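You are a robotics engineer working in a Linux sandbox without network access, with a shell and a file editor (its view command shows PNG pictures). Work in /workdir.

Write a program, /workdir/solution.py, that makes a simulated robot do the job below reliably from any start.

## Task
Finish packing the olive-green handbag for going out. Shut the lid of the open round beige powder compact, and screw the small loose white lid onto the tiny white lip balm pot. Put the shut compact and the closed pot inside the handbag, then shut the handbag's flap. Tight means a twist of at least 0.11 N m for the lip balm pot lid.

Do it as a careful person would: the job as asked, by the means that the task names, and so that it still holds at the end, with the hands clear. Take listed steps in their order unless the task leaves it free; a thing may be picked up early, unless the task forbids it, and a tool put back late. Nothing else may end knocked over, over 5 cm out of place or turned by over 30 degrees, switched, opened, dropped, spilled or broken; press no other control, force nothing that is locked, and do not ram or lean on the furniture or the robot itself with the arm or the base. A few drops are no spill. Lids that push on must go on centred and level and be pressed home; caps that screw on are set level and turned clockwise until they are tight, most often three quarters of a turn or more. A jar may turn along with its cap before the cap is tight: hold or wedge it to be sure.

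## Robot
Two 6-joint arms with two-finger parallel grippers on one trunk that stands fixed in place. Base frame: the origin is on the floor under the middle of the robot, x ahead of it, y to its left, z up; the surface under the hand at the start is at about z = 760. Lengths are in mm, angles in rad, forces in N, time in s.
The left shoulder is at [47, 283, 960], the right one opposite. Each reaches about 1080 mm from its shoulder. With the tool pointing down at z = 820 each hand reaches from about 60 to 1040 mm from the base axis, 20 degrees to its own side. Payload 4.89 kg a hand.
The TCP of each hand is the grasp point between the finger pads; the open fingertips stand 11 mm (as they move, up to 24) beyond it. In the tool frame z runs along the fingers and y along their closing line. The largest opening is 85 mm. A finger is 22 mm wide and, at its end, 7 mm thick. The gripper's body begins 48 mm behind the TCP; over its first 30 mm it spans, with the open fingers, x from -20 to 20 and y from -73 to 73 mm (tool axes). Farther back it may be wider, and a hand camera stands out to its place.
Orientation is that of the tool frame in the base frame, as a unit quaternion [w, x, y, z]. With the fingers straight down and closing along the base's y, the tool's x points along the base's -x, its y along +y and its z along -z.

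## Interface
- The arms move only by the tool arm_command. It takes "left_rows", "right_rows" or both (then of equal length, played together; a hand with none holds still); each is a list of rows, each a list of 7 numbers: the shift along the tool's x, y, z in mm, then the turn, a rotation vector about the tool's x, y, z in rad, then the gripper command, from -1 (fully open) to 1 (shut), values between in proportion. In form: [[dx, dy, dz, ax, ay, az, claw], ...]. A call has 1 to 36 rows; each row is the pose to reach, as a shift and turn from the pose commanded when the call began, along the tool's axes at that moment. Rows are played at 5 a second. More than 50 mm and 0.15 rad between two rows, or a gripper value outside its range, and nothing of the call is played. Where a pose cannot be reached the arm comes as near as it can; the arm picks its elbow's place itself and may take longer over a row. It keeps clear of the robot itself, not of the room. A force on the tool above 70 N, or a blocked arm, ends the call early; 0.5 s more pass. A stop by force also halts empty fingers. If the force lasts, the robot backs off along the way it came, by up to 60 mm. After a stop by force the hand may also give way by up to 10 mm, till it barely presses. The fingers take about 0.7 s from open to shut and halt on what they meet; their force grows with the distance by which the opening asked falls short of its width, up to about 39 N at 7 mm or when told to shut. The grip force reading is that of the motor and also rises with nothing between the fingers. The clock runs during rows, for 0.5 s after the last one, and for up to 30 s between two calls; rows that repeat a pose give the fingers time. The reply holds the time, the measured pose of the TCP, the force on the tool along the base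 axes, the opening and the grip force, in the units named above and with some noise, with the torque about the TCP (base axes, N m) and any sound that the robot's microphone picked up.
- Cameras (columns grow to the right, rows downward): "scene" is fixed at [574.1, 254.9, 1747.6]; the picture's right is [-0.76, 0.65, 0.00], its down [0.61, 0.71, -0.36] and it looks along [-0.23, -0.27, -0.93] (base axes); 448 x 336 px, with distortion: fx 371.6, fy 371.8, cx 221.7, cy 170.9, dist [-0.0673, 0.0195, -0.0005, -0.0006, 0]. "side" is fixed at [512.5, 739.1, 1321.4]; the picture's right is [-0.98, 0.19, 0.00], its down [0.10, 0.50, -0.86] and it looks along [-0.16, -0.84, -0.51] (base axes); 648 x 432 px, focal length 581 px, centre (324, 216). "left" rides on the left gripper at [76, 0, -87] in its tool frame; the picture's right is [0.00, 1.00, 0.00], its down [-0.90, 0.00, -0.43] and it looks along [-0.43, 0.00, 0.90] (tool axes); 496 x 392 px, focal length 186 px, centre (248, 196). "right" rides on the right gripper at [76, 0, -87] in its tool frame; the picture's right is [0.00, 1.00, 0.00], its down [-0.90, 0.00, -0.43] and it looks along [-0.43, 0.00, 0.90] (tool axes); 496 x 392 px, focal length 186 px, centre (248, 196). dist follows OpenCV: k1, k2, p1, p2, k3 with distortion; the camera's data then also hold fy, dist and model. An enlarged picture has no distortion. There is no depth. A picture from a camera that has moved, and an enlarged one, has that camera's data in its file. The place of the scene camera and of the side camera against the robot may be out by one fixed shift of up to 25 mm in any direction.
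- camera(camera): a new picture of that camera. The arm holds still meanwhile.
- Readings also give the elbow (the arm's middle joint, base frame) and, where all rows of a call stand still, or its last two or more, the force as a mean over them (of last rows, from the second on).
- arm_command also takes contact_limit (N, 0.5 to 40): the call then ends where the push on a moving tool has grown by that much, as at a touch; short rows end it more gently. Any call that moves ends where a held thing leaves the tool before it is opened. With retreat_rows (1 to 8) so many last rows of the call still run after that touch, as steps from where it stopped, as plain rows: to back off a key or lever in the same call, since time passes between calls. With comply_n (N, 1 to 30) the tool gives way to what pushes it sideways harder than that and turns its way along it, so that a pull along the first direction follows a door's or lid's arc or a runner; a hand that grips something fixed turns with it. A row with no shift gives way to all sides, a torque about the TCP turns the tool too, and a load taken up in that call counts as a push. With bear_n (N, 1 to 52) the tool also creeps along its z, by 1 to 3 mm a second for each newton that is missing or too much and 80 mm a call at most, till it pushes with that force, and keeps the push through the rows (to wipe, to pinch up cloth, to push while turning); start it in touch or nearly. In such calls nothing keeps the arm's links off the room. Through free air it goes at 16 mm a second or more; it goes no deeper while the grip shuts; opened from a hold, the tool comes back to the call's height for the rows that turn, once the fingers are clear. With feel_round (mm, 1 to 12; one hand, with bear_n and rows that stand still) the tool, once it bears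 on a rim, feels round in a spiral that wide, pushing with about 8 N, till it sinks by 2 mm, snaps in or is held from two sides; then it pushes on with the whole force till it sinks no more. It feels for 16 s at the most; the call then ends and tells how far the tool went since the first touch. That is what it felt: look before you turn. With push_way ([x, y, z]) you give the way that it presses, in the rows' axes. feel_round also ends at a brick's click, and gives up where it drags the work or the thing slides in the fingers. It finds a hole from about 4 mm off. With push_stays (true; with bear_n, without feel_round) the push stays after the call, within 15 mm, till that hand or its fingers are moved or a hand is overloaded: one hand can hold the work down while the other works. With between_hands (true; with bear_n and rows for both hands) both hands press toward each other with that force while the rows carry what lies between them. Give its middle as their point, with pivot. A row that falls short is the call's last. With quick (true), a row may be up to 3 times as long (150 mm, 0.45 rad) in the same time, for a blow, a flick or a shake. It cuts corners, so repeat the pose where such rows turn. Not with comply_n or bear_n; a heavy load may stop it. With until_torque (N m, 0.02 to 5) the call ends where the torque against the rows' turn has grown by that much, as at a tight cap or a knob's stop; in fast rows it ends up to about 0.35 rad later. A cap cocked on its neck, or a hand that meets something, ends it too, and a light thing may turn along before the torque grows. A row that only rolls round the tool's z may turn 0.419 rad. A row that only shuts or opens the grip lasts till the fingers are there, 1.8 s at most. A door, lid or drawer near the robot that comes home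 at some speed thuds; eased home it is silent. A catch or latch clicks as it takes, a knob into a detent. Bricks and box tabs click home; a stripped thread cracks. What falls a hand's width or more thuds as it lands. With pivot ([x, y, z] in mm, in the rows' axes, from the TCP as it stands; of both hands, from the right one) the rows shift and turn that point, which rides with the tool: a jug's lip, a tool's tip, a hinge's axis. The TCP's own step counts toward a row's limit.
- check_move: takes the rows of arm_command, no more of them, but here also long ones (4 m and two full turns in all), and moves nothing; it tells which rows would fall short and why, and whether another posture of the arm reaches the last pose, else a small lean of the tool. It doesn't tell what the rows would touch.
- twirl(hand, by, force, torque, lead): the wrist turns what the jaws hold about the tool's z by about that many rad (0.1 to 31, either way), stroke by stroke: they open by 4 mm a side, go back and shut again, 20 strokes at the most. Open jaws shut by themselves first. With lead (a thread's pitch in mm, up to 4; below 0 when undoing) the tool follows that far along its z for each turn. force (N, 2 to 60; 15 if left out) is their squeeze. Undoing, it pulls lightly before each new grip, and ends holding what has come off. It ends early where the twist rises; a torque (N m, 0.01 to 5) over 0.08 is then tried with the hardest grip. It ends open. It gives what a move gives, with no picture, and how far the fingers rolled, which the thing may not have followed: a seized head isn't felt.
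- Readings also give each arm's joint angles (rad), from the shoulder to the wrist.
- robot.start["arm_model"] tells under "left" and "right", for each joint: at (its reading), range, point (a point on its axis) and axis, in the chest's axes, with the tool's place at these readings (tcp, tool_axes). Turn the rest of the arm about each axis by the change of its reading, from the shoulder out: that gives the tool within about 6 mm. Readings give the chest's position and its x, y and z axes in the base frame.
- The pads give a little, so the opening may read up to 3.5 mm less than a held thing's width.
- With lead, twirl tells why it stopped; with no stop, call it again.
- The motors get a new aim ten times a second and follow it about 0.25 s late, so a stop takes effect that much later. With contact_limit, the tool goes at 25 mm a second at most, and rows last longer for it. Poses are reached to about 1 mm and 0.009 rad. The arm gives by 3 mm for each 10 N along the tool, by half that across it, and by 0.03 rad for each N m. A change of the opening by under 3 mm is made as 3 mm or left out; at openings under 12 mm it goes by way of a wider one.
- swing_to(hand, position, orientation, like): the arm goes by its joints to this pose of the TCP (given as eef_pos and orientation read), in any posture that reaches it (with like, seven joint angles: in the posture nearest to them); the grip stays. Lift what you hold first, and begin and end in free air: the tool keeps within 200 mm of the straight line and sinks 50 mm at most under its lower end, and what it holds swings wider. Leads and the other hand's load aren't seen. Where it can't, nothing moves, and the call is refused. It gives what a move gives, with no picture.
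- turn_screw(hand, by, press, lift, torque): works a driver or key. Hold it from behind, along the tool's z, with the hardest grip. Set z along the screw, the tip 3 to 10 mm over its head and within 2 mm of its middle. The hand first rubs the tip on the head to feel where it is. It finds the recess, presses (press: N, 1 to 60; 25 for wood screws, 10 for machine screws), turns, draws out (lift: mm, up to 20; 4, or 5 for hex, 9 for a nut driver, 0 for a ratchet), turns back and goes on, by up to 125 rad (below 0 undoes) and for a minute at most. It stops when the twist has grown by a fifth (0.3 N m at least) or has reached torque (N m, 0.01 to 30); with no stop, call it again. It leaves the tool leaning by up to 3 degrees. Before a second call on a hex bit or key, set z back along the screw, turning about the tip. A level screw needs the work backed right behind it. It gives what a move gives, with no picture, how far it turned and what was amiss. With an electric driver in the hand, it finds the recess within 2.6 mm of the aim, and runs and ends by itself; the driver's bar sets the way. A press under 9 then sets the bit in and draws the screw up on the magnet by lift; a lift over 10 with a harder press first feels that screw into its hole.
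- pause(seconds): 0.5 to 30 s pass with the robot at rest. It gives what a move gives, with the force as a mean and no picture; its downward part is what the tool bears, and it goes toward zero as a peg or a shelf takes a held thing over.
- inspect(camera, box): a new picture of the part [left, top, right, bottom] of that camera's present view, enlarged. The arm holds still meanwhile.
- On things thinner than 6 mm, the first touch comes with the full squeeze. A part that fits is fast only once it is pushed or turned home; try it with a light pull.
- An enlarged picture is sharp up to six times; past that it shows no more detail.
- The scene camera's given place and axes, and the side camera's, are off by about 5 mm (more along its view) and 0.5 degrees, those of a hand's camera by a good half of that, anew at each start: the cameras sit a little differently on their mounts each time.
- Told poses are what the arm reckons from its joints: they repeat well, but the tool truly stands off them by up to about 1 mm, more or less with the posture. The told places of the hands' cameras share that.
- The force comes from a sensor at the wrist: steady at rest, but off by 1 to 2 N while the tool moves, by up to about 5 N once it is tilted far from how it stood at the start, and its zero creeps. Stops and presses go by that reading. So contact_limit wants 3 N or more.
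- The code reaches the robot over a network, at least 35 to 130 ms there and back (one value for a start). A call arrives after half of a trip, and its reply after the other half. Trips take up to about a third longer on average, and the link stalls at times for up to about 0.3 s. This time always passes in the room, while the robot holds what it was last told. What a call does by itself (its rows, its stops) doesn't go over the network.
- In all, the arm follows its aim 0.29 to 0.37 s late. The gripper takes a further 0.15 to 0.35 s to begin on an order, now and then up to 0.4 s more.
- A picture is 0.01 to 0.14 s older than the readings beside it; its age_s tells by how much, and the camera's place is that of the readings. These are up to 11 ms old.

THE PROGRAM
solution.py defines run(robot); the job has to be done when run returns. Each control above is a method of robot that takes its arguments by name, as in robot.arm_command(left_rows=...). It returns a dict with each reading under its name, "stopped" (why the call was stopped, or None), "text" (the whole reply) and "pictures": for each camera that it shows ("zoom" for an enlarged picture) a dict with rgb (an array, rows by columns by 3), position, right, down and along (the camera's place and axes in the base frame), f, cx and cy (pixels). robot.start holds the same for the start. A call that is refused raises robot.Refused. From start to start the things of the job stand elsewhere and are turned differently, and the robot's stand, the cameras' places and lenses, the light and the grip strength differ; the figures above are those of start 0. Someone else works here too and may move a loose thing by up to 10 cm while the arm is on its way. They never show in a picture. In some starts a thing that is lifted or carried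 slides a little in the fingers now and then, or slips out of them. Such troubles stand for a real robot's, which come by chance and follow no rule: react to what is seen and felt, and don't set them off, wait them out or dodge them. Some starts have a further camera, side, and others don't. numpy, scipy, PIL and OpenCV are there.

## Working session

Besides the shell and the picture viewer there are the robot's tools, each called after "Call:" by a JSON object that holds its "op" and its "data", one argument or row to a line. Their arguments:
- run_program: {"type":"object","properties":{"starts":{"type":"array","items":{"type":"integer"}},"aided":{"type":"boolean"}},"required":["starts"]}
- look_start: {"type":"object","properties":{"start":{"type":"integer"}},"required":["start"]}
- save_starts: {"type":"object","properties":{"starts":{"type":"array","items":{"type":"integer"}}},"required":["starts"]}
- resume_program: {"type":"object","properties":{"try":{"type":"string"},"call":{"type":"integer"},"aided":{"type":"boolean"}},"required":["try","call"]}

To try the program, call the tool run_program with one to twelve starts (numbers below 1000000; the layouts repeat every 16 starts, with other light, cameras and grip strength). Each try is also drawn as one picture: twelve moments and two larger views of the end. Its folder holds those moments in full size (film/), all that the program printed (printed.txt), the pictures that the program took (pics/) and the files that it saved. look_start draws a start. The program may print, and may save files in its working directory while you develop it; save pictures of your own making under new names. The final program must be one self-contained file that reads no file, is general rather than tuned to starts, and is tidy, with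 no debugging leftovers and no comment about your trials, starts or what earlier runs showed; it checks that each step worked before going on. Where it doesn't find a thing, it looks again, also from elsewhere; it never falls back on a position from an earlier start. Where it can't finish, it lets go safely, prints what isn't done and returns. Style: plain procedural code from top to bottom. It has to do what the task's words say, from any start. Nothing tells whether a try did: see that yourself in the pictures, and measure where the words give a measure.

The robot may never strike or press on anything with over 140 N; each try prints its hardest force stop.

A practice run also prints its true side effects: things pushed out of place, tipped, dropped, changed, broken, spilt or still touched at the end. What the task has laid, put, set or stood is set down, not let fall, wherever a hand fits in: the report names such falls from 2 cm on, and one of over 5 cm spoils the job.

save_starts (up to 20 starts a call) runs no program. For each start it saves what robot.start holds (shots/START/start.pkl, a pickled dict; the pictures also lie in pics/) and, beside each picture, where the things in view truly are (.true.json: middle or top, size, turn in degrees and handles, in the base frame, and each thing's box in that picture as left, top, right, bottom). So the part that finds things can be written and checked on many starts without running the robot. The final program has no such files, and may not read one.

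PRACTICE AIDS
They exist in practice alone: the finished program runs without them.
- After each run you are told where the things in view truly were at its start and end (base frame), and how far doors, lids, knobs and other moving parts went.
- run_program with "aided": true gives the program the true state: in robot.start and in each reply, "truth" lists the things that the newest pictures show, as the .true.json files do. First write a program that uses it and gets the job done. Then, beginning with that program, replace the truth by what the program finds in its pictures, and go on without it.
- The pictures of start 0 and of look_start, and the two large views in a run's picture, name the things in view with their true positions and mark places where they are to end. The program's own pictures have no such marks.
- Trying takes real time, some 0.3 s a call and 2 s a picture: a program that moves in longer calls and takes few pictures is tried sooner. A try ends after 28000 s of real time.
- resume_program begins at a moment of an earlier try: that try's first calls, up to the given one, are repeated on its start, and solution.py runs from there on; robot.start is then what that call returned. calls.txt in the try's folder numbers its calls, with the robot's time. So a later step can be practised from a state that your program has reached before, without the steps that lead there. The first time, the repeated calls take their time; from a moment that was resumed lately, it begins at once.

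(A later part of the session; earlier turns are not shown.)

```bash
cd /workdir && cat > dev/mont.py <<'E'
import pickle,sys,cv2,numpy as np
cam=sys.argv[1]; ss=sys.argv[3:]; 
ims=[]
for s in ss:
    d=pickle.load(open(f'shots/{s}/start.pkl','rb'))
    im=cv2.cvtColor(d['pictures'][cam]['rgb'],cv2.COLOR_RGB2BGR).copy()
    cv2.putText(im,s,(5,20),0,0.7,(0,255,255),2)
    ims.append(im)
n=4 if len(ims)>9 else (3 if len(ims)>4 else 2)
while len(ims)%n: ims.append(ims[0]*0)
cv2.imwrite(sys.argv[2],np.vstack([np.hstack(ims[i:i+n]) for i in range(0,len(ims),n)]))
E
python3 dev/mont.py scene dev/m_scene.png $(seq 0 15); python3 dev/mont.py right dev/m_right.png $(seq 0 15); python3 dev/mont.py left dev/m_left.png $(seq 0 15); python3 dev/mont.py side dev/m_side.png $(seq 0 8)
```

```text
(no output)
```

View /workdir/dev/m_scene.png

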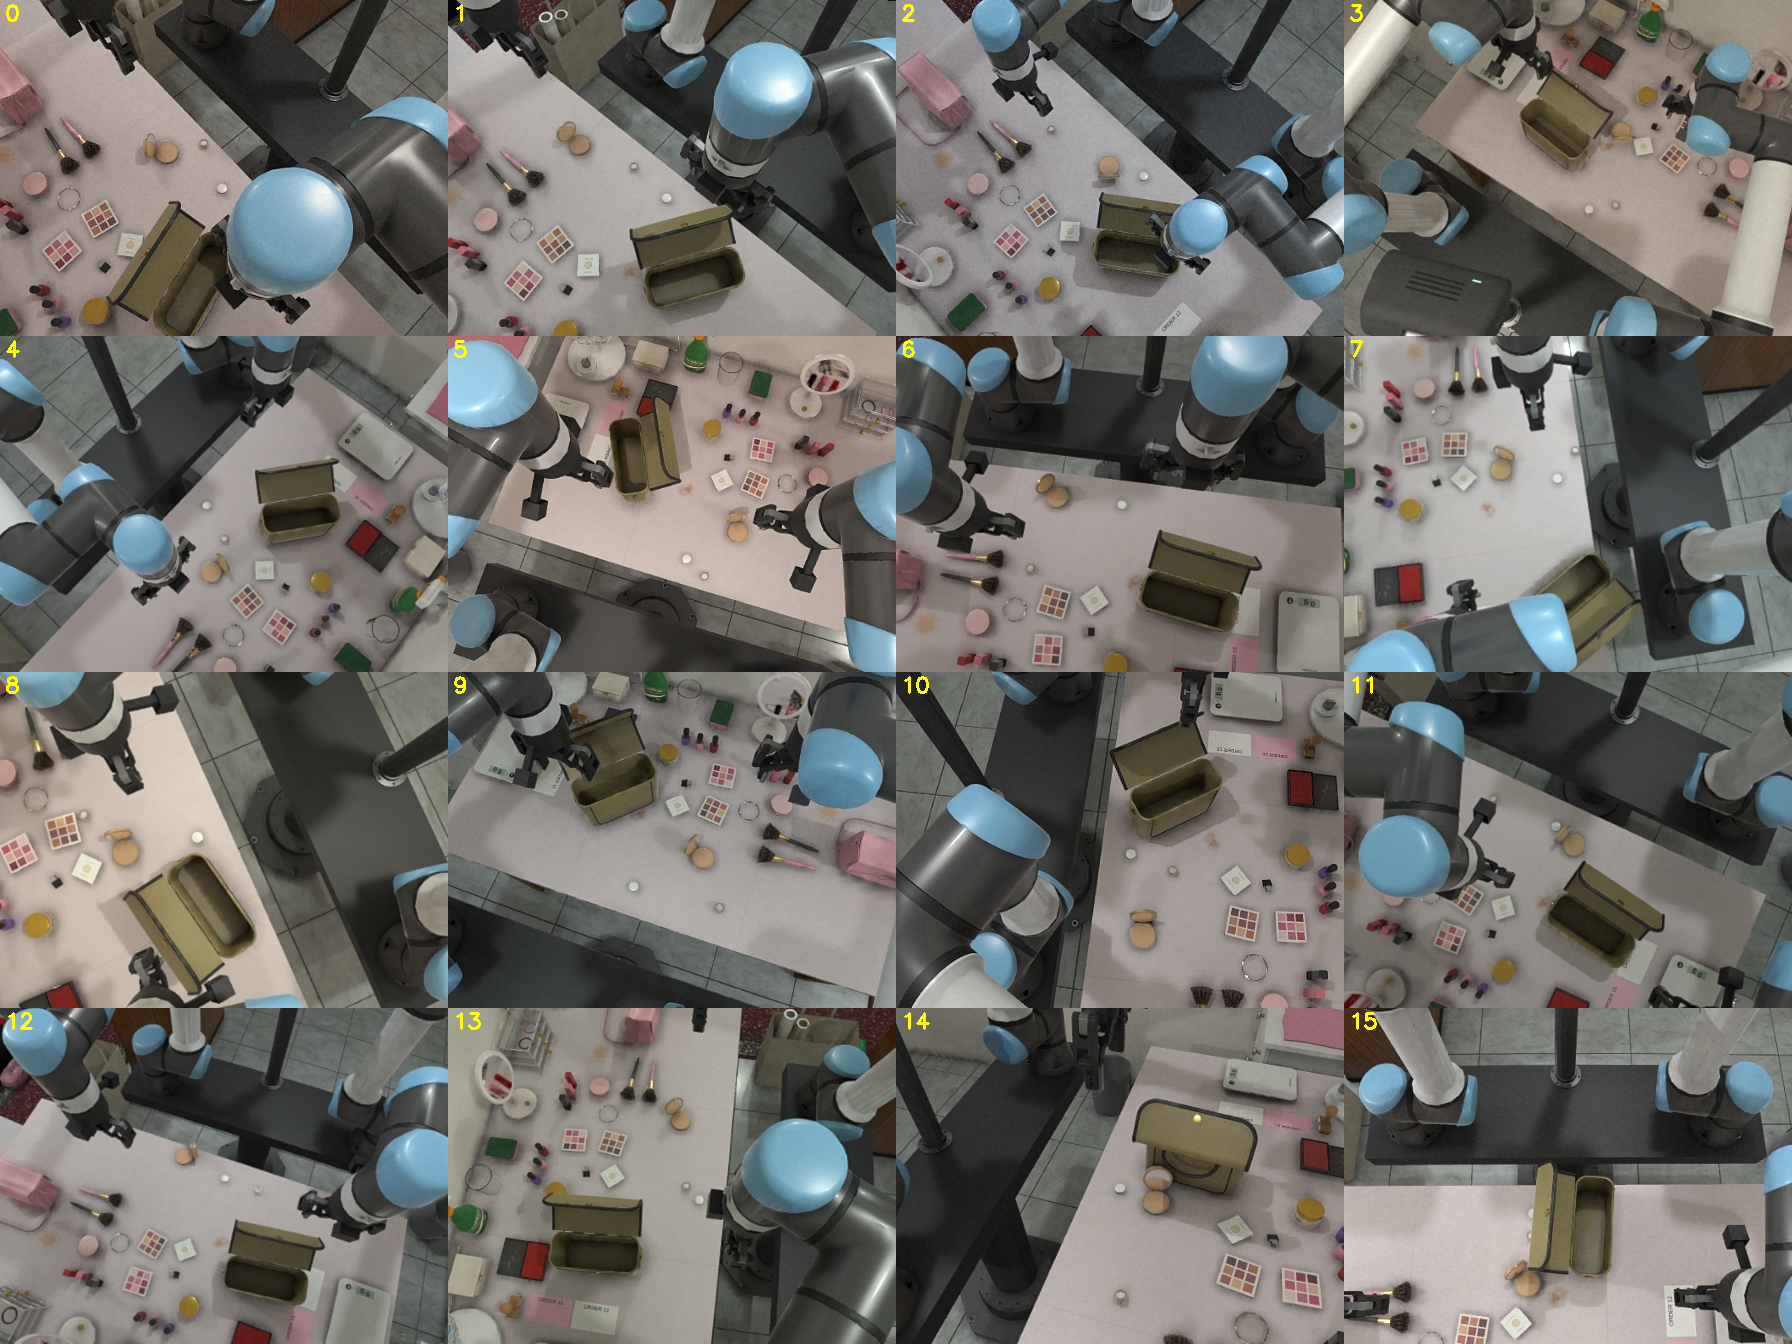

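View /workdir/dev/m_right.png

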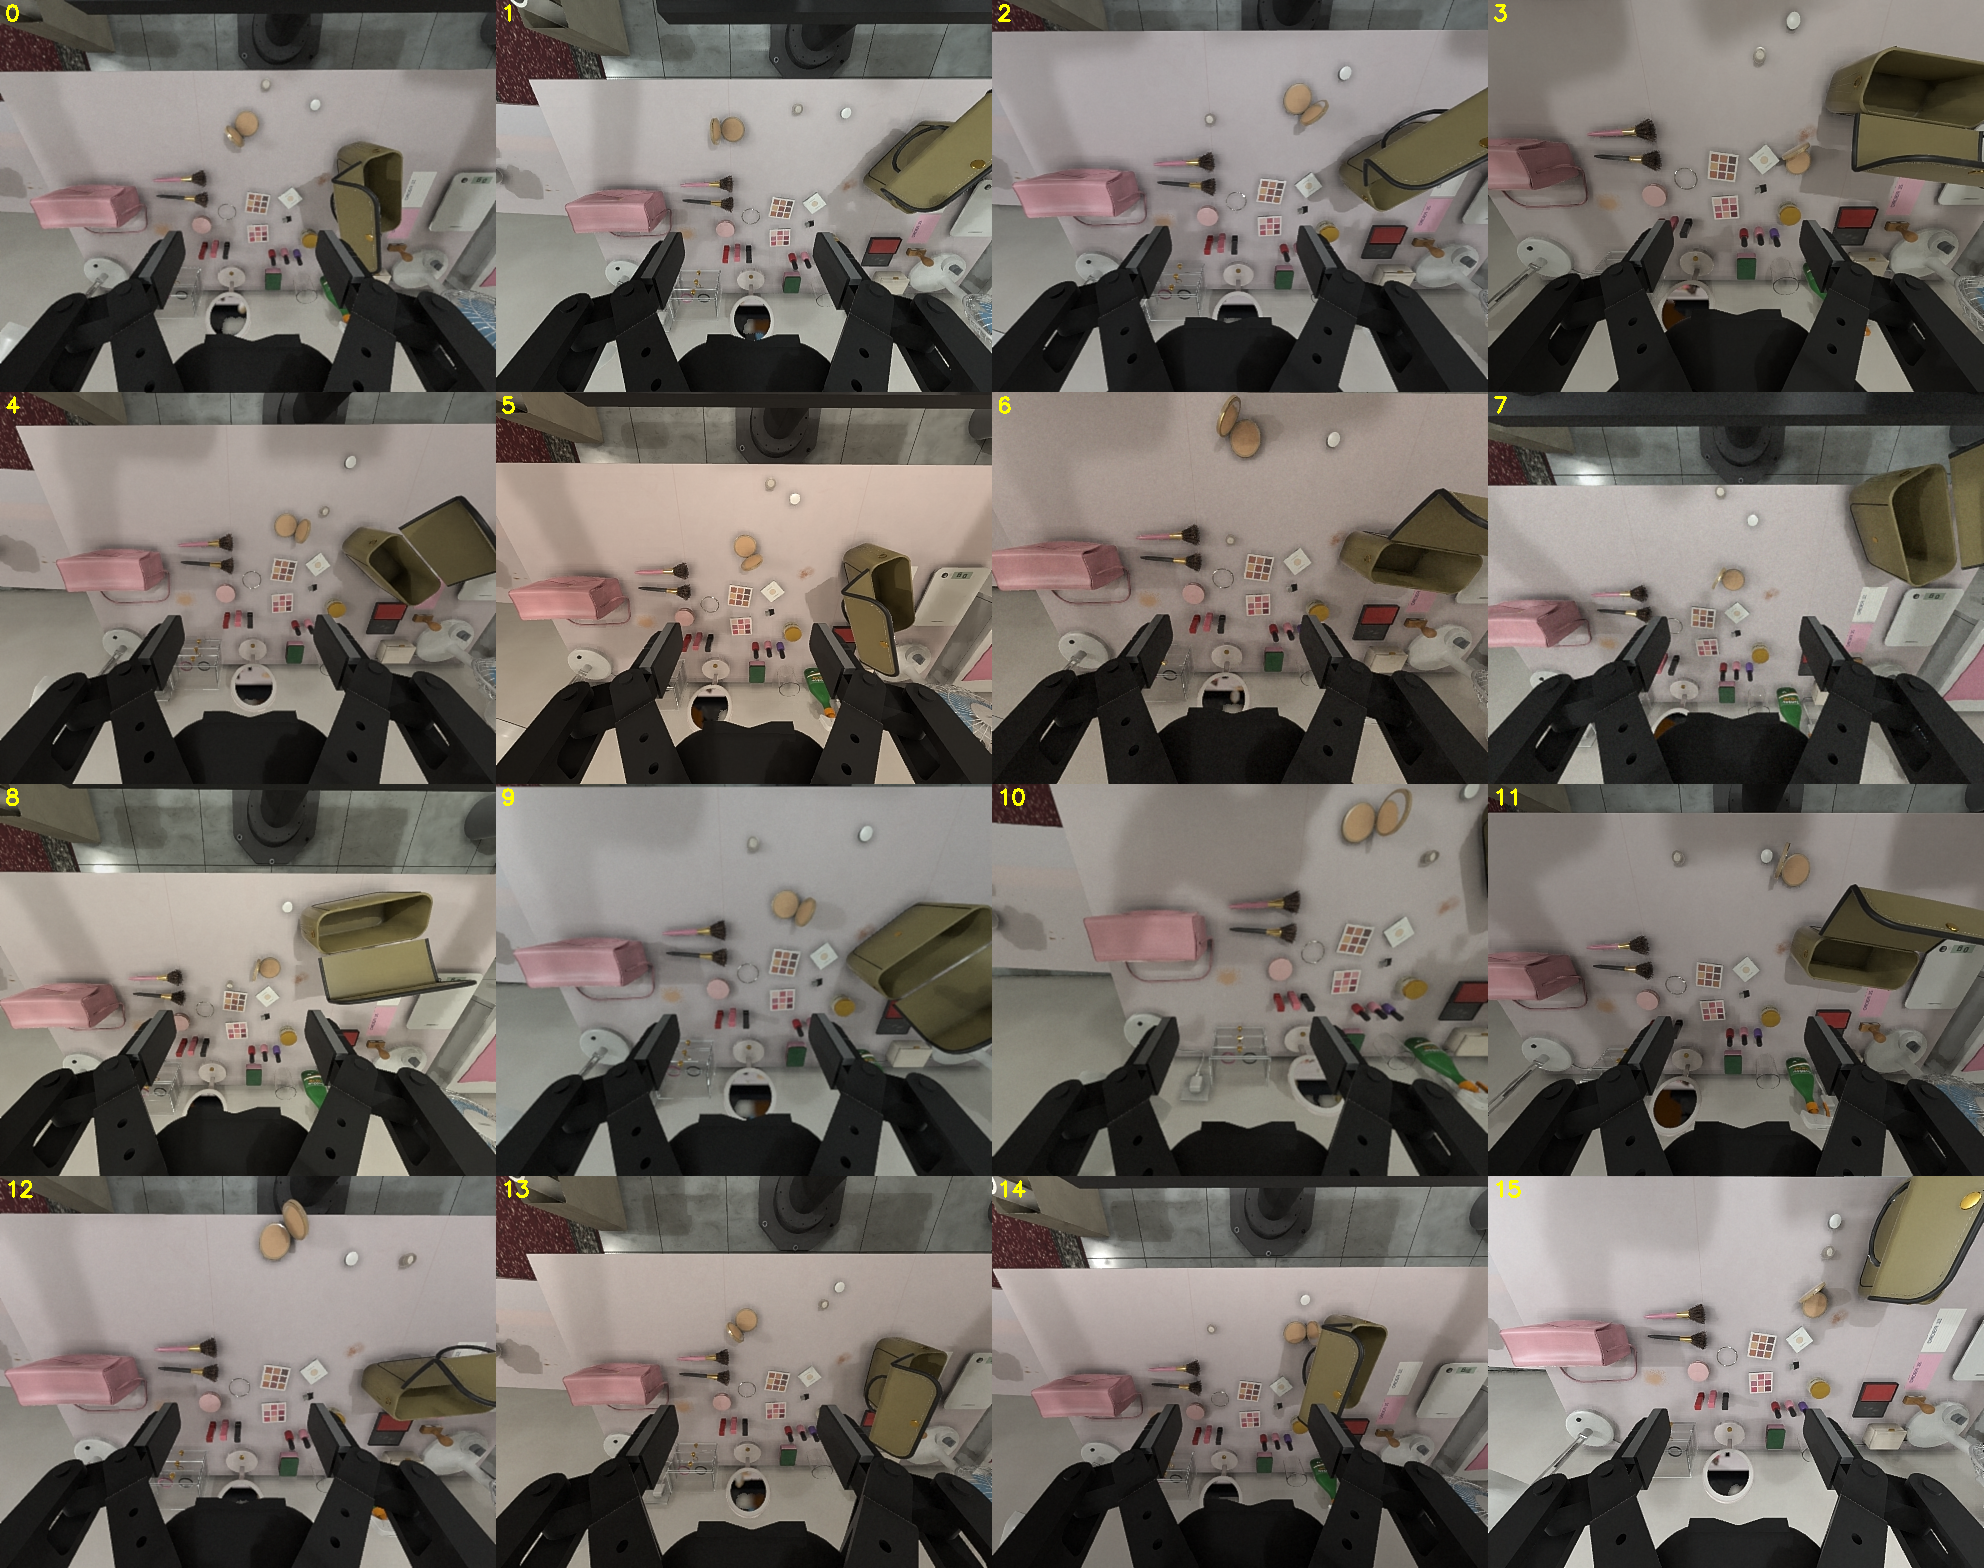

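View /workdir/dev/m_side.png

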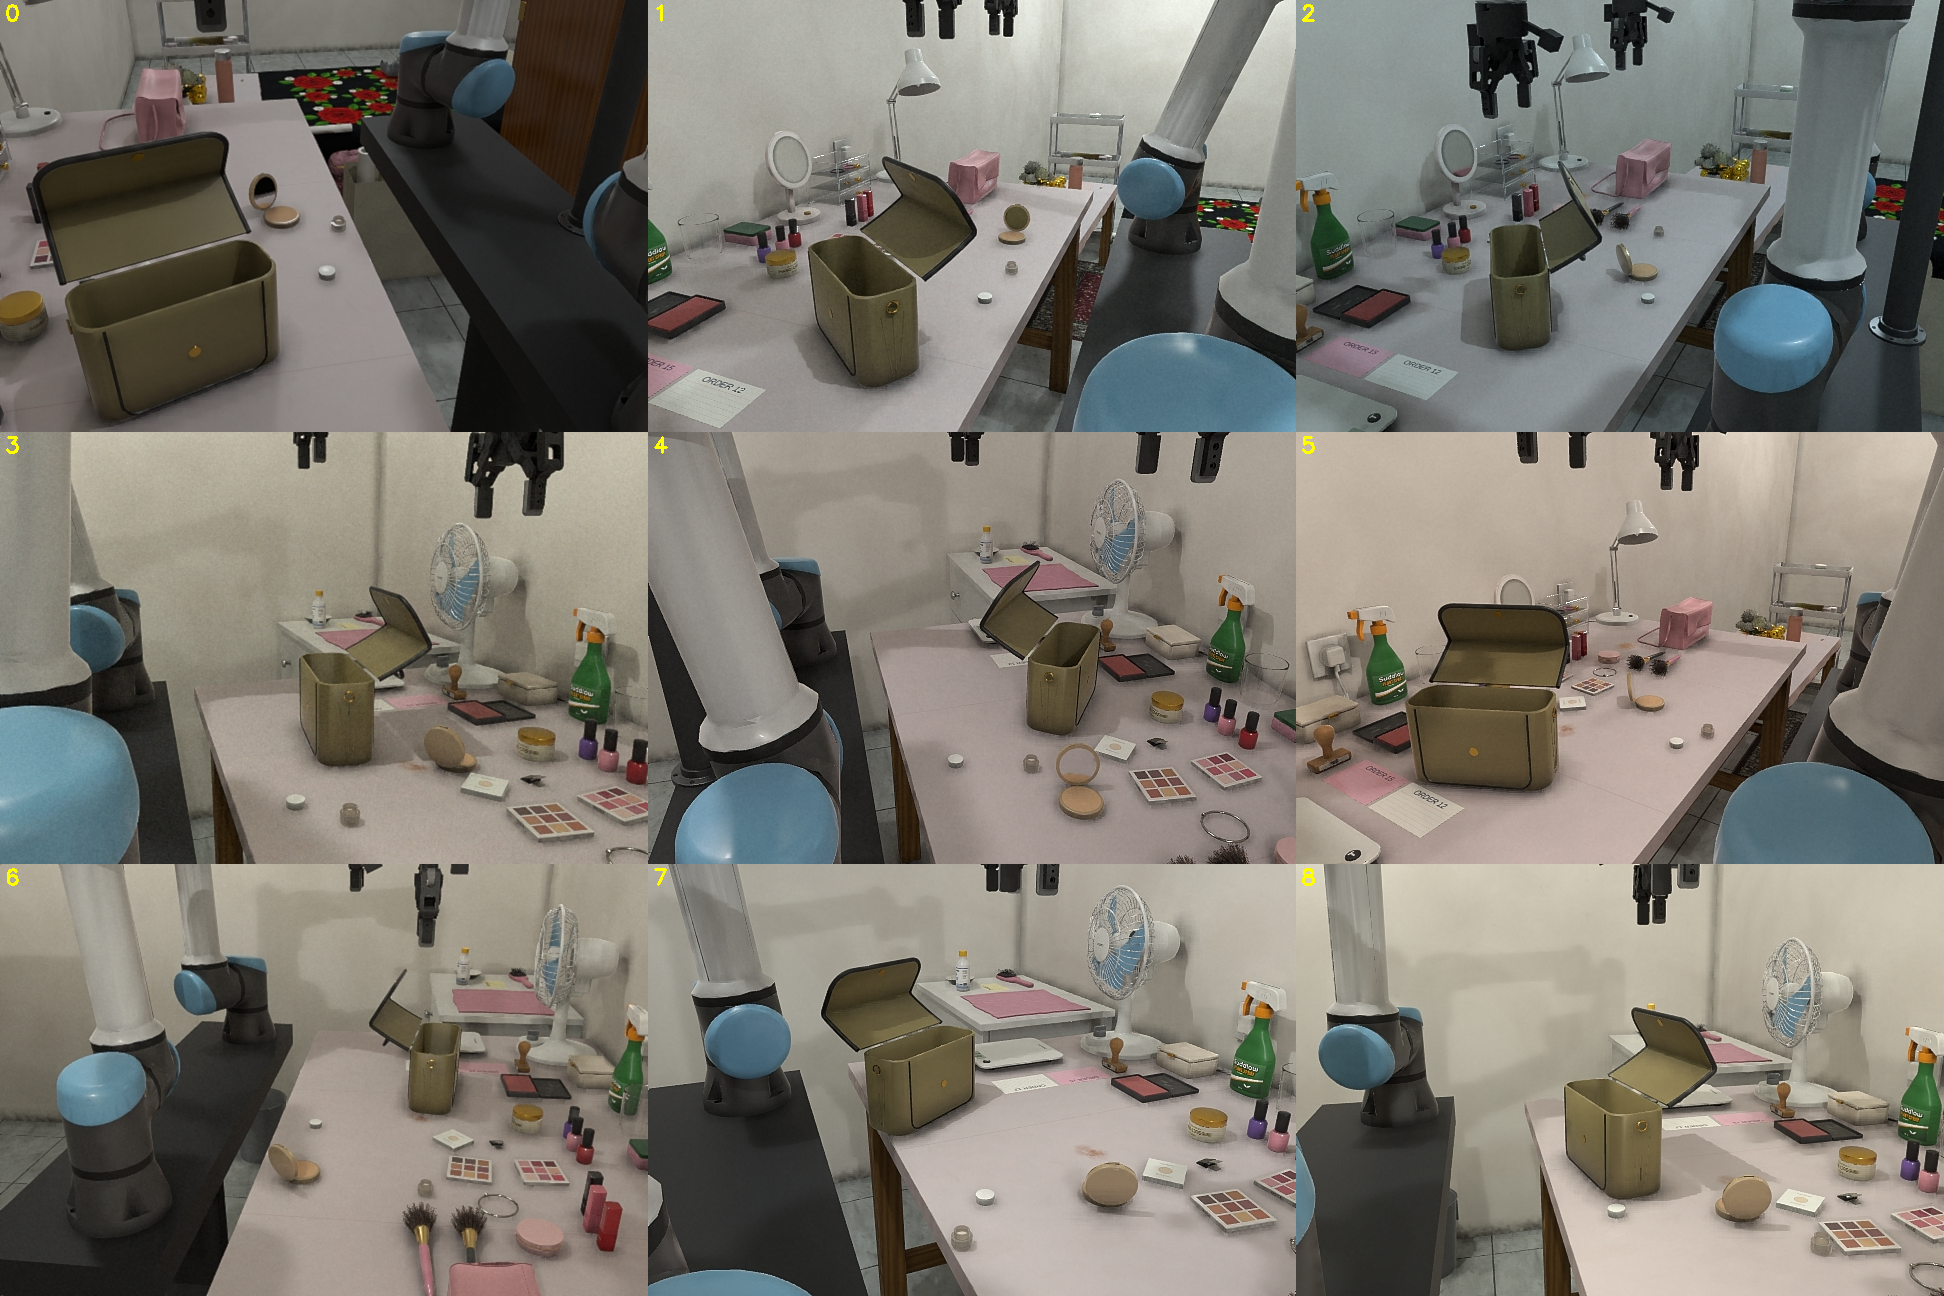

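```bash
cd /workdir && cat > dev/base.py <<'E'
import numpy as np, cv2, pickle, time, os
from scipy.spatial.transform import Rotation as Rot

S = {}
def upd(r):
    S['r'] = r
    return r
def pose(h):
    r = S['r']; q = r[h+'_orientation']
    return np.array(r[h+'_eef_pos'], float), Rot.from_quat([q[1], q[2], q[3], q[0]]).as_matrix()
def down(yaw, tilt=0.0, roll=0.0):
    return Rot.from_euler('z', yaw).as_matrix() @ np.diag([-1., 1, -1]) @ Rot.from_euler('y', tilt).as_matrix() @ Rot.from_euler('x', roll).as_matrix()
def quat(R):
    q = Rot.from_matrix(R).as_quat(); return [float(q[3]), float(q[0]), float(q[1]), float(q[2])]
G = {'left': -1.0, 'right': -1.0}
def claw(w): return float(np.clip(1 - 2*w/85, -1, 1))
def move(robot, h, p, R=None, g=None, step=45, astep=0.14, hold=0, **kw):
    p0, R0 = pose(h)
    if R is None: R = R0
    if g is not None: G[h] = g
    d = R0.T @ (np.array(p, float) - p0); a = Rot.from_matrix(R0.T @ R).as_rotvec()
    n = max(1, int(np.ceil(max(np.linalg.norm(d)/step, np.linalg.norm(a)/astep))))
    n = min(n, 36-hold)
    rows = [[*map(float, d*i/n), *map(float, a*i/n), G[h]] for i in range(1, n+1)]
    rows += [rows[-1]]*hold
    return upd(robot.arm_command(**{h+'_rows': rows}, **kw))
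def show(h, tag=''):
    r = S['r']
    print(tag, 't', r['clock'], r[h+'_eef_pos'], 'F', r[h+'_contact_force'], 'M', r[h+'_moment'], 'o', r[h+'_opening'], r[h+'_finger_force'], r['stopped'], r.get('sound'))
E
cat dev/base.py > solution.py; cat >> solution.py <<'E'
def run(robot):
    upd(robot.start)
    print(os.getcwd(), os.listdir('.'))
    t=time.time()
    r=robot.inspect(camera='side', box=[240,165,348,237]); print(r['text']); print({k:(v if k!='rgb' else v.shape) for k,v in r['pictures']['zoom'].items()}, list(r), time.time()-t)
    r=robot.inspect(camera='side', box=[280,210,388,282])
    r=robot.inspect(camera='side', box=[20,120,320,430]); print({k:(v if k!='rgb' else v.shape) for k,v in r['pictures']['zoom'].items()})
    r=move(robot,'right',[312,-124,850]); print(r['text'], list(r), list(r['pictures']), time.time()-t)
    r=robot.camera(camera='right'); print(r['text'], time.time()-t)
    r=robot.inspect(camera='right', box=[198,140,298,240]); print({k:(v if k!='rgb' else v.shape) for k,v in r['pictures']['zoom'].items()})
    r=robot.inspect(camera='right', box=[0,0,496,392]); print({k:(v if k!='rgb' else v.shape) for k,v in r['pictures']['zoom'].items()})
    r=move(robot,'right',[360,10,850])
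    r=robot.camera(camera='right')
    r=robot.inspect(camera='right', box=[198,140,298,240])
    r=robot.camera(camera='side')
    r=move(robot,'right',[360,-40,850],down(np.pi/2))
    r=robot.camera(camera='side')
    r=robot.check_move(right_rows=[[0,0,-100,0,0,0,-1],[-900,0,-100,0,0,0,-1]]); print(r)
E
```

```text
(no output)
```

Call:
{"op": "run_program", "data": {
  "starts": [0],
  "aided": true
}}

```text
start 0: the program ran to its end; ended at 8 s after 14 calls; force stops 0; side effects: none; picture: runs/002_start0/film.png
truly, at the start (base frame, mm): beige compact lid middle [436.0, -206.0, 804.0], turned to 100.1 degrees (shut 0.0, open 120.0); lip balm pot middle [312.0, -124.0, 771.0], turned 81.0 degrees; olive handbag top [573.0, 171.0, 766.0], turned -162.0 degrees; powder compact middle [407.0, -174.0, 766.0], turned -138.0 degrees; olive handbag flap middle [605.0, 74.0, 951.0], turned to 150.0 degrees (shut 0.0, open 150.0); olive handbag middle [573.0, 171.0, 830.0], turned -162.0 degrees
truly, at the end (base frame, mm): beige compact lid middle [436.0, -206.0, 804.0], turned to 100.1 degrees (shut 0.0, open 120.0); lip balm pot middle [312.0, -124.0, 771.0], turned 81.0 degrees; olive handbag top [573.0, 171.0, 766.0], turned -162.0 degrees; powder compact middle [407.0, -174.0, 766.0], turned -138.0 degrees; olive handbag flap middle [605.0, 74.0, 951.0], turned to 150.0 degrees (shut 0.0, open 150.0); lip balm pot lid middle [360.0, 10.0, 765.0], turned 90.0 degrees; highlighter box middle [640.0, -30.0, 764.0], turned -48.0 degrees; olive handbag middle [573.0, 171.0, 830.0], turned -162.0 degrees; nude eyeshadow palette lid middle [660.0, -140.0, 771.0], turned to -0.0 degrees (shut 0.0, open 120.0); nude eyeshadow palette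 middle [660.0, -140.0, 764.0], turned -98.0 degrees; binder clip lever middle [724.0, -31.0, 768.0], turned to -0.0 degrees (shut 0.0, open 41.0); makeup brush middle [570.0, -390.0, 776.0], turned 94.0 degrees; thin bangle middle [695.0, -245.0, 762.0], turned 120.0 degrees; makeup brush middle [635.0, -390.0, 776.0], turned 87.0 degrees; rose eyeshadow palette lid middle [785.0, -135.0, 771.0], turned to -0.0 degrees (shut 0.0, open 120.0); rose eyeshadow palette middle [785.0, -135.0, 764.0], turned -86.0 degrees
truly, parts that move: beige compact lid turns from 0 (shut) to 120 (open) degrees: 100.1 at the start, 100.1 to 100.1 on the way, 100.1 at the end; olive handbag flap turns from 0 (shut) to 150 (open) degrees: 150 at the start, 150 to 150 on the way, 150 at the end; nude eyeshadow palette lid turns from 0 (shut) to 120 (open) degrees: -0 at the start, -0 to -0 on the way, -0 at the end; binder clip lever turns from 0 (shut) to 41 (open) degrees: -0 at the start, -0 to -0 on the way, -0 at the end; rose eyeshadow palette lid turns from 0 (shut) to 120 (open) degrees: -0 at the start, -0 to -0 on the way, -0 at the end
 'now': 100.1, 'shut_open': [0.0, 120.0]}, {'name': 'lip balm pot', 'centre': [312.0, -124.0, 771.0], 'size': [27.0, 27.0, 22.0], 'yaw': 81.0, 'tilt': 0, 'foot_top_z': [760.0, 782.0]}, {'name': 'olive handbag', 'top': [573.0, 171.0, 766.0], 'size': [203.0, 79.0], 'yaw': -162.0}, {'name': 'powder compact', 'centre': [407.0, -174.0, 766.0], 'size': [68.0, 68.0, 12.0], 'yaw': -138.0, 'tilt': 0, 'foot_top_z': [760.0, 772.0]}, {'name': 'olive handbag flap', 'centre': [605.0, 74.0, 951.0], 'handles': [[605.0, 73.0, 1024.0]], 'moves': 'turns', 'axis': [0.95, 0.31, 0.0], 'pivot': [588.0, 125.0, 903.0], 'now': 150.0, 'shut_open': [0.0, 150.0]}, {'name':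 'lip balm pot lid', 'centre': [360.0, 10.0, 765.0], 'size': [27.0, 27.0, 11.0], 'yaw': 90.0, 'tilt': 0, 'foot_top_z': [760.0, 771.0]}, {'name': 'highlighter box', 'centre': [640.0, -30.0, 764.0], 'size': [58.0, 58.0, 9.0], 'yaw': -48.0, 'tilt': 0, 'foot_top_z': [760.0, 769.0]}, {'name': 'olive handbag', 'centre': [573.0, 171.0, 830.0], 'size': [235.0, 95.0, 140.0], 'yaw': -162.0, 'tilt': 0, 'foot_top_z': [760.0, 900.0]}, {'name': 'nude eyeshadow palette lid', 'centre': [660.0, -140.0, 771.0], 'handles': [[619.0, -134.0, 771.0]], 'moves': 'turns', 'axis': [0.14, 0.99, 0.0], 'pivot': [699.0, -145.0, 769.0], 'now': -0.0, 'shut_open': [0.0, 120.0]}, {'name': 'nude eyeshadow palette', 'centre': [660.0, -140.0, 764.0], 'size': [78.0, 78.0, 8.0], 'yaw': -98.0, 'tilt': 0, 'foot_top_z': [760.0, 768.0]}, {'name': 'binder clip lever', 'centre': [724.0, -31.0, 768.0], 'handles': [[727.0, -46.0, 774.0]], 'moves': 'turns', 'axis': [0.98, 0.17, 0.0], 'pivot': [725.0, -35.0, 767.0], 'now': -0.0, 'shut_open': [0.0, 41.0]}, {'name': 'makeup brush', 'centre': [570.0, -390.0, 776.0], 'size': [173.0, 31.0, 31.0], 'yaw': 94.0, 'tilt': 0, 'foot_top_z': [760.0, 791.0]}, {'name': 'thin bangle', 'centre': [695.0, -245.0, 762.0], 'size': [67.0, 66.0, 5.0], 'yaw': 120.0, 'tilt': 0, 'foot_top_z': [759.0, 764.0]}, {'name': 'makeup brush', 'centre': [635.0, -390.0, 776.0], 'size': [173.0, 31.0, 31.0], 'yaw': 87.0, 'tilt': 0, 'foot_top_z': [760.0, 791.0]}, {'name': 'rose eyeshadow palette lid', 'centre': [785.0, -135.0, 771.0], 'handles': [[744.0, -138.0, 771.0]], 'moves': 'turns', 'axis': [-0.07, 1.0, 0.0], 'pivot': [824.0, -132.0, 769.0], 'now': -0.0, 'shut_open': [0.0, 120.0]}, {'name': 'rose eyeshadow palette', 'centre': [785.0, -135.0, 764.0], 'size': [78.0, 78.0, 8.0], 'yaw': -86.0, 'tilt': 0, 'foot_top_z':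 [760.0, 768.0]}], 'pictures': {}}
```

```bash
cd /workdir && ls -R runs | head -70; cut -c1-400 runs/002_start0/printed.txt | head -120; cat runs/002_start0/calls.txt | cut -c1-200
```

```text
runs:
002_start0

runs/002_start0:
calls.txt
film
film.png
pics
printed.txt
solution.py

runs/002_start0/film:
00_0s.png
01_0s.png
02_0s.png
03_8s.png
04_8s.png
05_8s.png
06_8s.png
07_8s.png
08_8s.png
09_8s.png
10_8s.png
11_8s.png

runs/002_start0/pics:
000_left.json
000_left.png
000_right.json
000_right.png
000_scene.json
000_scene.png
000_side.json
000_side.png
001_zoom.json
001_zoom.png
002_zoom.json
002_zoom.png
003_zoom.json
003_zoom.png
005_right.json
005_right.png
006_zoom.json
006_zoom.png
007_zoom.json
007_zoom.png
009_right.json
009_right.png
010_zoom.json
010_zoom.png
011_side.json
011_side.png
014_side.json
014_side.png
/workdir/runs/002_start0 ['.link', 'solution.py', 'printed.txt', 'pics']
6.00 times; it has an f, cx and cy of its own
{'position': array([ 512.5,  739.1, 1321.4]), 'right': array([-0.9816,  0.1911,  0.    ]), 'down': array([ 0.098 ,  0.5037, -0.8583]), 'along': array([-0.164 , -0.8425, -0.5132]), 'f': 3483.3, 'cx': 504.0, 'cy': 306.0, 'age_s': 0.087, 'rgb': (432, 648, 3)} ['stopped', 'text', '6.00 times; it has an f, cx and cy of its own', 'truth', 'pictures'] 1.2199575901031494
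{'position': array([ 512.5,  739.1, 1321.4]), 'right': array([-0.9816,  0.1911,  0.    ]), 'down': array([ 0.098 ,  0.5037, -0.8583]), 'along': array([-0.164 , -0.8425, -0.5132]), 'f': 809.0, 'cx': 451.5, 'cy': 133.8, 'age_s': 0.074, 'rgb': (432, 648, 3)}
clock: 2.9
left_eef_pos: [505.4, 242.1, 1215.6]
left_orientation: [0.0, 0.0, 1.0, 0.0]
left_contact_force: [0.1, 0.4, 0.1]
left_moment: [-0.06, 0.01, 0.0]
left_opening: 85.2
left_finger_force: 0.1
left_joint angles: [0.096, -0.058, 0.0, 1.44, 1.382, 1.571, 0.096]
left_elbow: [35.0, 415.0, 1384.1]
right_eef_pos: [311.8, -124.5, 850.5]
right_orientation: [0.001, 0.001, 1.0, -0.002]
right_contact_force: [0.2, -1.3, -0.4]
right_moment: [0.18, 0.04, 0.01]
right_opening: 85.2
right_finger_force: 0.0
right_joint angles: [0.515, 0.01, 0.0, 2.403, 2.412, 1.574, 0.517]
right_elbow: [59.9, -412.1, 1384.8]
right joints allow a turn about the tool's z of: [2.443, -3.491]
chest position: [-0.0, -0.1, 959.8]
chest axes: [[1.0, 0.0, 0.0], [0.0, 1.0, 0.0], [0.0, 0.0, 1.0]] ['stopped', 'text', 'clock', 'left_eef_pos', 'left_orientation', 'left_contact_force', 'left_moment', 'left_opening', 'left_finger_force', 'left_joint angles', 'left_elbow', 'right_eef_pos', 'right_orientation', 'right_contact_force', 'right_moment', 'right_opening', 'right_finger_force', 'right_joint angles', 'right_elbow', "right jo
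taken 6.5288403034210205
{'position': array([ 236. , -123.5,  937.8]), 'right': array([ 9.0e-04,  1.0e+00, -2.2e-03]), 'down': array([9.028e-01, 1.000e-04, 4.302e-01]), 'along': array([ 0.4302, -0.0023, -0.9028]), 'f': 727.9, 'cx': 248.0, 'cy': 219.5, 'age_s': 0.028, 'rgb': (392, 496, 3)}
{'position': array([ 235.9, -123.6,  937.9]), 'right': array([ 8.0e-04,  1.0e+00, -1.9e-03]), 'down': array([0.9028, 0.    , 0.4302]), 'along': array([ 0.4302, -0.002 , -0.9028]), 'f': 185.7, 'cx': 248.0, 'cy': 196.0, 'age_s': 0.021, 'rgb': (392, 496, 3)}
{'stopped': None, 'text': 'right hand would fall short: row 2 (row 2: joint 3 at its end (1 is at the shoulder); short by 436.0 mm and 0.0 rad; no clear posture reaches the last pose from here)', 'right hand would fall short': 'row 2 (row 2: joint 3 at its end (1 is at the shoulder); short by 436.0 mm and 0.0 rad; no clear posture reaches the last pose from here)', 'truth': [{'name': 'beige compac
1 0.1 s inspect
2 0.1 s inspect
3 0.2 s inspect
4 2.9 s arm_command
5 3.0 s camera
6 3.0 s inspect
7 3.1 s inspect
8 4.6 s arm_command
9 4.6 s camera
10 4.7 s inspect
11 4.7 s camera
12 7.8 s arm_command
13 7.9 s camera
14 7.9 s check_move
```

```bash
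cd /workdir && cat > dev/m.py <<'E'
import sys,cv2,numpy as np,os
# m.py out ncols height files...
out,n,H=sys.argv[1],int(sys.argv[2]),int(sys.argv[3])
ims=[]
for f in sys.argv[4:]:
    im=cv2.imread(f); im=cv2.resize(im,(int(im.shape[1]*H/im.shape[0]),H),interpolation=cv2.INTER_AREA if H<im.shape[0] else cv2.INTER_CUBIC)
    p=f.split('/')
    cv2.putText(im,(p[1] if p[0]=='runs' else '')+' '+p[-1][:-4],(3,12),0,0.4,(0,255,255),1); ims.append(im)
W=max(i.shape[1] for i in ims)
ims=[np.pad(i,((0,0),(0,W-i.shape[1]),(0,0))) for i in ims]
while len(ims)%n: ims.append(ims[0]*0)
cv2.imwrite(out,np.vstack([np.hstack(ims[i:i+n]) for i in range(0,len(ims),n)]))
E
python3 dev/m.py dev/v.png 3 392 runs/002_start0/pics/0{01,02,03,05,06,09,10,11,14}*.png
```

```text
(no output)
```

View /workdir/dev/v.png

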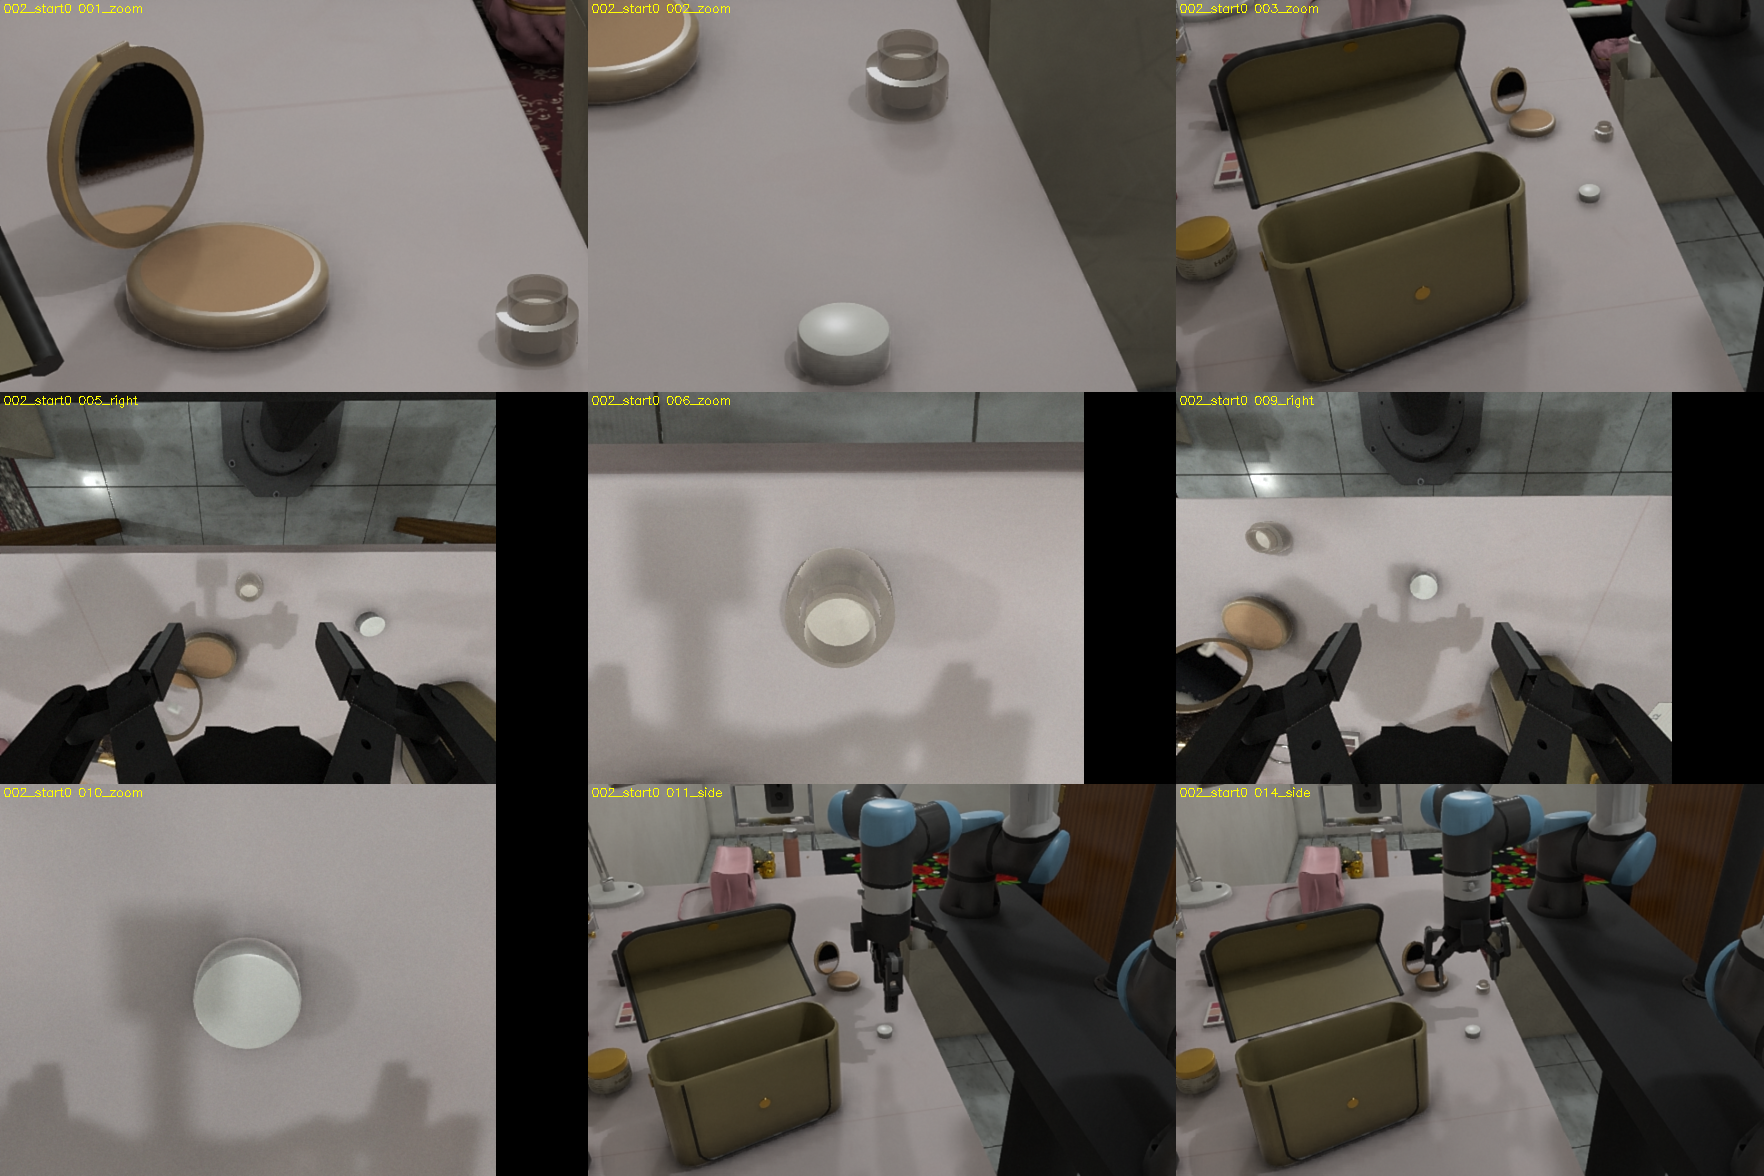

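```bash
cd /workdir && cat >> dev/base.py <<'E'
def proj(c, P):
    d = np.asarray(P, float) - c['position']; z = d @ c['along']
    return np.stack([c['cx'] + c['f']*(d @ c['right'])/z, c['cy'] + c['f']*(d @ c['down'])/z], -1)
def zoomat(robot, cam, c, P, rad):
    u, v = proj(c, P); s = rad*c['f']/((np.asarray(P)-c['position'])@c['along'])
    H, W = c['rgb'].shape[:2]
    return robot.inspect(camera=cam, box=[max(0,int(u-s)), max(0,int(v-s)), min(W,int(u+s)), min(H,int(v+s))])['pictures']['zoom']
def rectify(c, o, a, b, ra, rb, s=3, grid=20):
    A, B = np.meshgrid(np.arange(ra[0], ra[1], 1/s), np.arange(rb[0], rb[1], 1/s))
    uv = proj(c, np.asarray(o) + A[..., None]*np.asarray(a) + B[..., None]*np.asarray(b)).astype(np.float32) - 0.5
    im = cv2.remap(cv2.cvtColor(c['rgb'], cv2.COLOR_RGB2BGR), uv[..., 0], uv[..., 1], cv2.INTER_CUBIC)
    if grid:
        ov = im.copy()
        for x in range(int(np.ceil(ra[0]/grid))*grid, ra[1], grid):
            cv2.line(ov, (int((x-ra[0])*s), 0), (int((x-ra[0])*s), im.shape[0]), (0, 255, 0), 1)
        for y in range(int(np.ceil(rb[0]/grid))*grid, rb[1], grid):
            cv2.line(ov, (0, int((y-rb[0])*s)), (im.shape[1], int((y-rb[0])*s)), (0, 255, 0), 1)
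        im = cv2.addWeighted(im, .75, ov, .25, 0)
        for x in range(int(np.ceil(ra[0]/grid))*grid, ra[1], grid): cv2.putText(im, str(x), (int((x-ra[0])*s), 10), 0, .35, (0, 0, 255))
        for y in range(int(np.ceil(rb[0]/grid))*grid, rb[1], grid): cv2.putText(im, str(y), (0, int((y-rb[0])*s)), 0, .35, (0, 0, 255))
    return im
E
cat dev/base.py > solution.py; cat >> solution.py <<'E'
def run(robot):
    upd(robot.start)
    c=robot.start['pictures']['side']
    P=np.array([420,-330,960.])
    ray=P-c['position']; ray/=np.linalg.norm(ray)
    z=np.array([0,0,-1.]); z-=ray*(z@ray); z/=np.linalg.norm(z)
    y=ray*np.sign(ray[1]); R=np.stack([np.cross(y,z),y,z],1)
    for k,(RR,ax,gs) in enumerate([(R,0,[85,0]),(R@Rot.from_euler('z',np.pi/2).as_matrix(),1,[85,68,40,27,0])]):
        for g in gs:
            move(robot,'right',P+80*z,RR,claw(g),hold=6)
            show('right')
            p,Rr=pose('right')
            zz=zoomat(robot,'side',c,P,130)
            zz['rgb']=(255*(zz['rgb']/255)**.6).astype(np.uint8)
            cv2.imwrite(f'g{k}_{g}.png',rectify(zz,p,Rr[:,ax],Rr[:,2],(-110,120),(-200,40),2.5))
E
```

```text
(no output)
```

Call:
{"op": "run_program", "data": {
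  "starts": [5]
}}

```text
start 5: the program ran to its end; ended at 19 s after 14 calls; force stops 0; side effects: none; picture: runs/003_start5/film.png
truly, at the start (base frame, mm): beige compact lid middle [528.0, -153.0, 804.0], turned to 100.1 degrees (shut 0.0, open 120.0); lip balm pot middle [324.0, -108.0, 771.0], turned -91.0 degrees; olive handbag top [593.0, 214.0, 766.0], turned -155.0 degrees; powder compact middle [489.0, -173.0, 766.0], turned -63.0 degrees; olive handbag flap middle [637.0, 121.0, 950.0], turned to 150.0 degrees (shut 0.0, open 150.0)
truly, at the end (base frame, mm): beige compact lid middle [528.0, -153.0, 804.0], turned to 100.1 degrees (shut 0.0, open 120.0); lip balm pot middle [324.0, -108.0, 771.0], turned -91.0 degrees; olive handbag top [593.0, 214.0, 766.0], turned -155.0 degrees; powder compact middle [489.0, -173.0, 766.0], turned -63.0 degrees; olive handbag flap middle [637.0, 121.0, 950.0], turned to 150.0 degrees (shut 0.0, open 150.0); makeup brush middle [570.0, -440.0, 776.0], turned 94.0 degrees; makeup brush middle [635.0, -440.0, 776.0], turned 87.0 degrees; nude eyeshadow palette lid middle [660.0, -190.0, 771.0], turned to -0.0 degrees (shut 0.0, open 120.0); nude eyeshadow palette middle [660.0, -190.0, 764.0], turned -98.0 degrees; lip balm pot lid middle [360.0, -40.0, 765.0], turned 90.0 degrees; thin bangle middle [695.0, -295.0, 762.0], turned 120.0 degrees; highlighter box middle [640.0, -80.0, 764.0], turned -48.0 degrees; pink compact lid middle [740.0, -385.0, 777.0], turned to -0.0 degrees (shut 0.0, open 120.0); powder compact middle [740.0, -385.0, 766.0], turned -95.0 degrees; binder clip lever middle [724.0, -81.0, 768.0], turned to -0.0 degrees (shut 0.0, open 41.0); rose eyeshadow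 palette lid middle [785.0, -185.0, 771.0], turned to -0.0 degrees (shut 0.0, open 120.0)
truly, parts that move: beige compact lid turns from 0 (shut) to 120 (open) degrees: 100.1 at the start, 100.1 to 100.1 on the way, 100.1 at the end; olive handbag flap turns from 0 (shut) to 150 (open) degrees: 150 at the start, 150 to 150 on the way, 150 at the end; nude eyeshadow palette lid turns from 0 (shut) to 120 (open) degrees: -0 at the start, -0 to -0 on the way, -0 at the end; pink compact lid turns from 0 (shut) to 120 (open) degrees: -0 at the start, -0 to -0 on the way, -0 at the end; binder clip lever turns from 0 (shut) to 41 (open) degrees: -0 at the start, -0 to -0 on the way, -0 at the end; rose eyeshadow palette lid turns from 0 (shut) to 120 (open) degrees: -0 at the start, -0 to -0 on the way, -0 at the end
 t 3.7 [413.2, -312.2, 882.2] F [0.5, 0.5, 0.0] M [-0.06, 0.05, 0.01] o 85.0 0.0 None None
 t 5.9 [413.3, -312.9, 882.2] F [-0.1, 0.2, -0.1] M [-0.02, -0.02, -0.01] o 0.0 35.6 None None
 t 10.3 [413.2, -312.4, 882.3] F [0.2, -0.1, 0.5] M [-0.02, 0.03, -0.02] o 85.0 0.0 None None
 t 12.5 [413.0, -312.5, 882.3] F [0.4, 0.2, 0.4] M [-0.05, 0.04, 0.0] o 67.9 0.1 None None
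 t 14.7 [414.2, -312.2, 882.5] F [-0.2, -0.2, 0.3] M [0.01, -0.05, -0.01] o 39.9 0.1 None None
 t 16.8 [413.0, -312.6, 882.4] F [-0.2, 0.0, 0.0] M [-0.02, -0.02, -0.01] o 27.3 0.1 None None
 t 19.0 [413.1, -312.5, 881.3] F [-0.1, 0.1, 0.3] M [-0.02, -0.04, -0.02] o 0.0 33.2 None None
```

```bash
cd /workdir && python3 dev/m.py dev/v.png 3 600 runs/003_start5/g0_{85,0}.png runs/003_start5/g1_{85,68,27,0}.png
```

```text
(no output)
```

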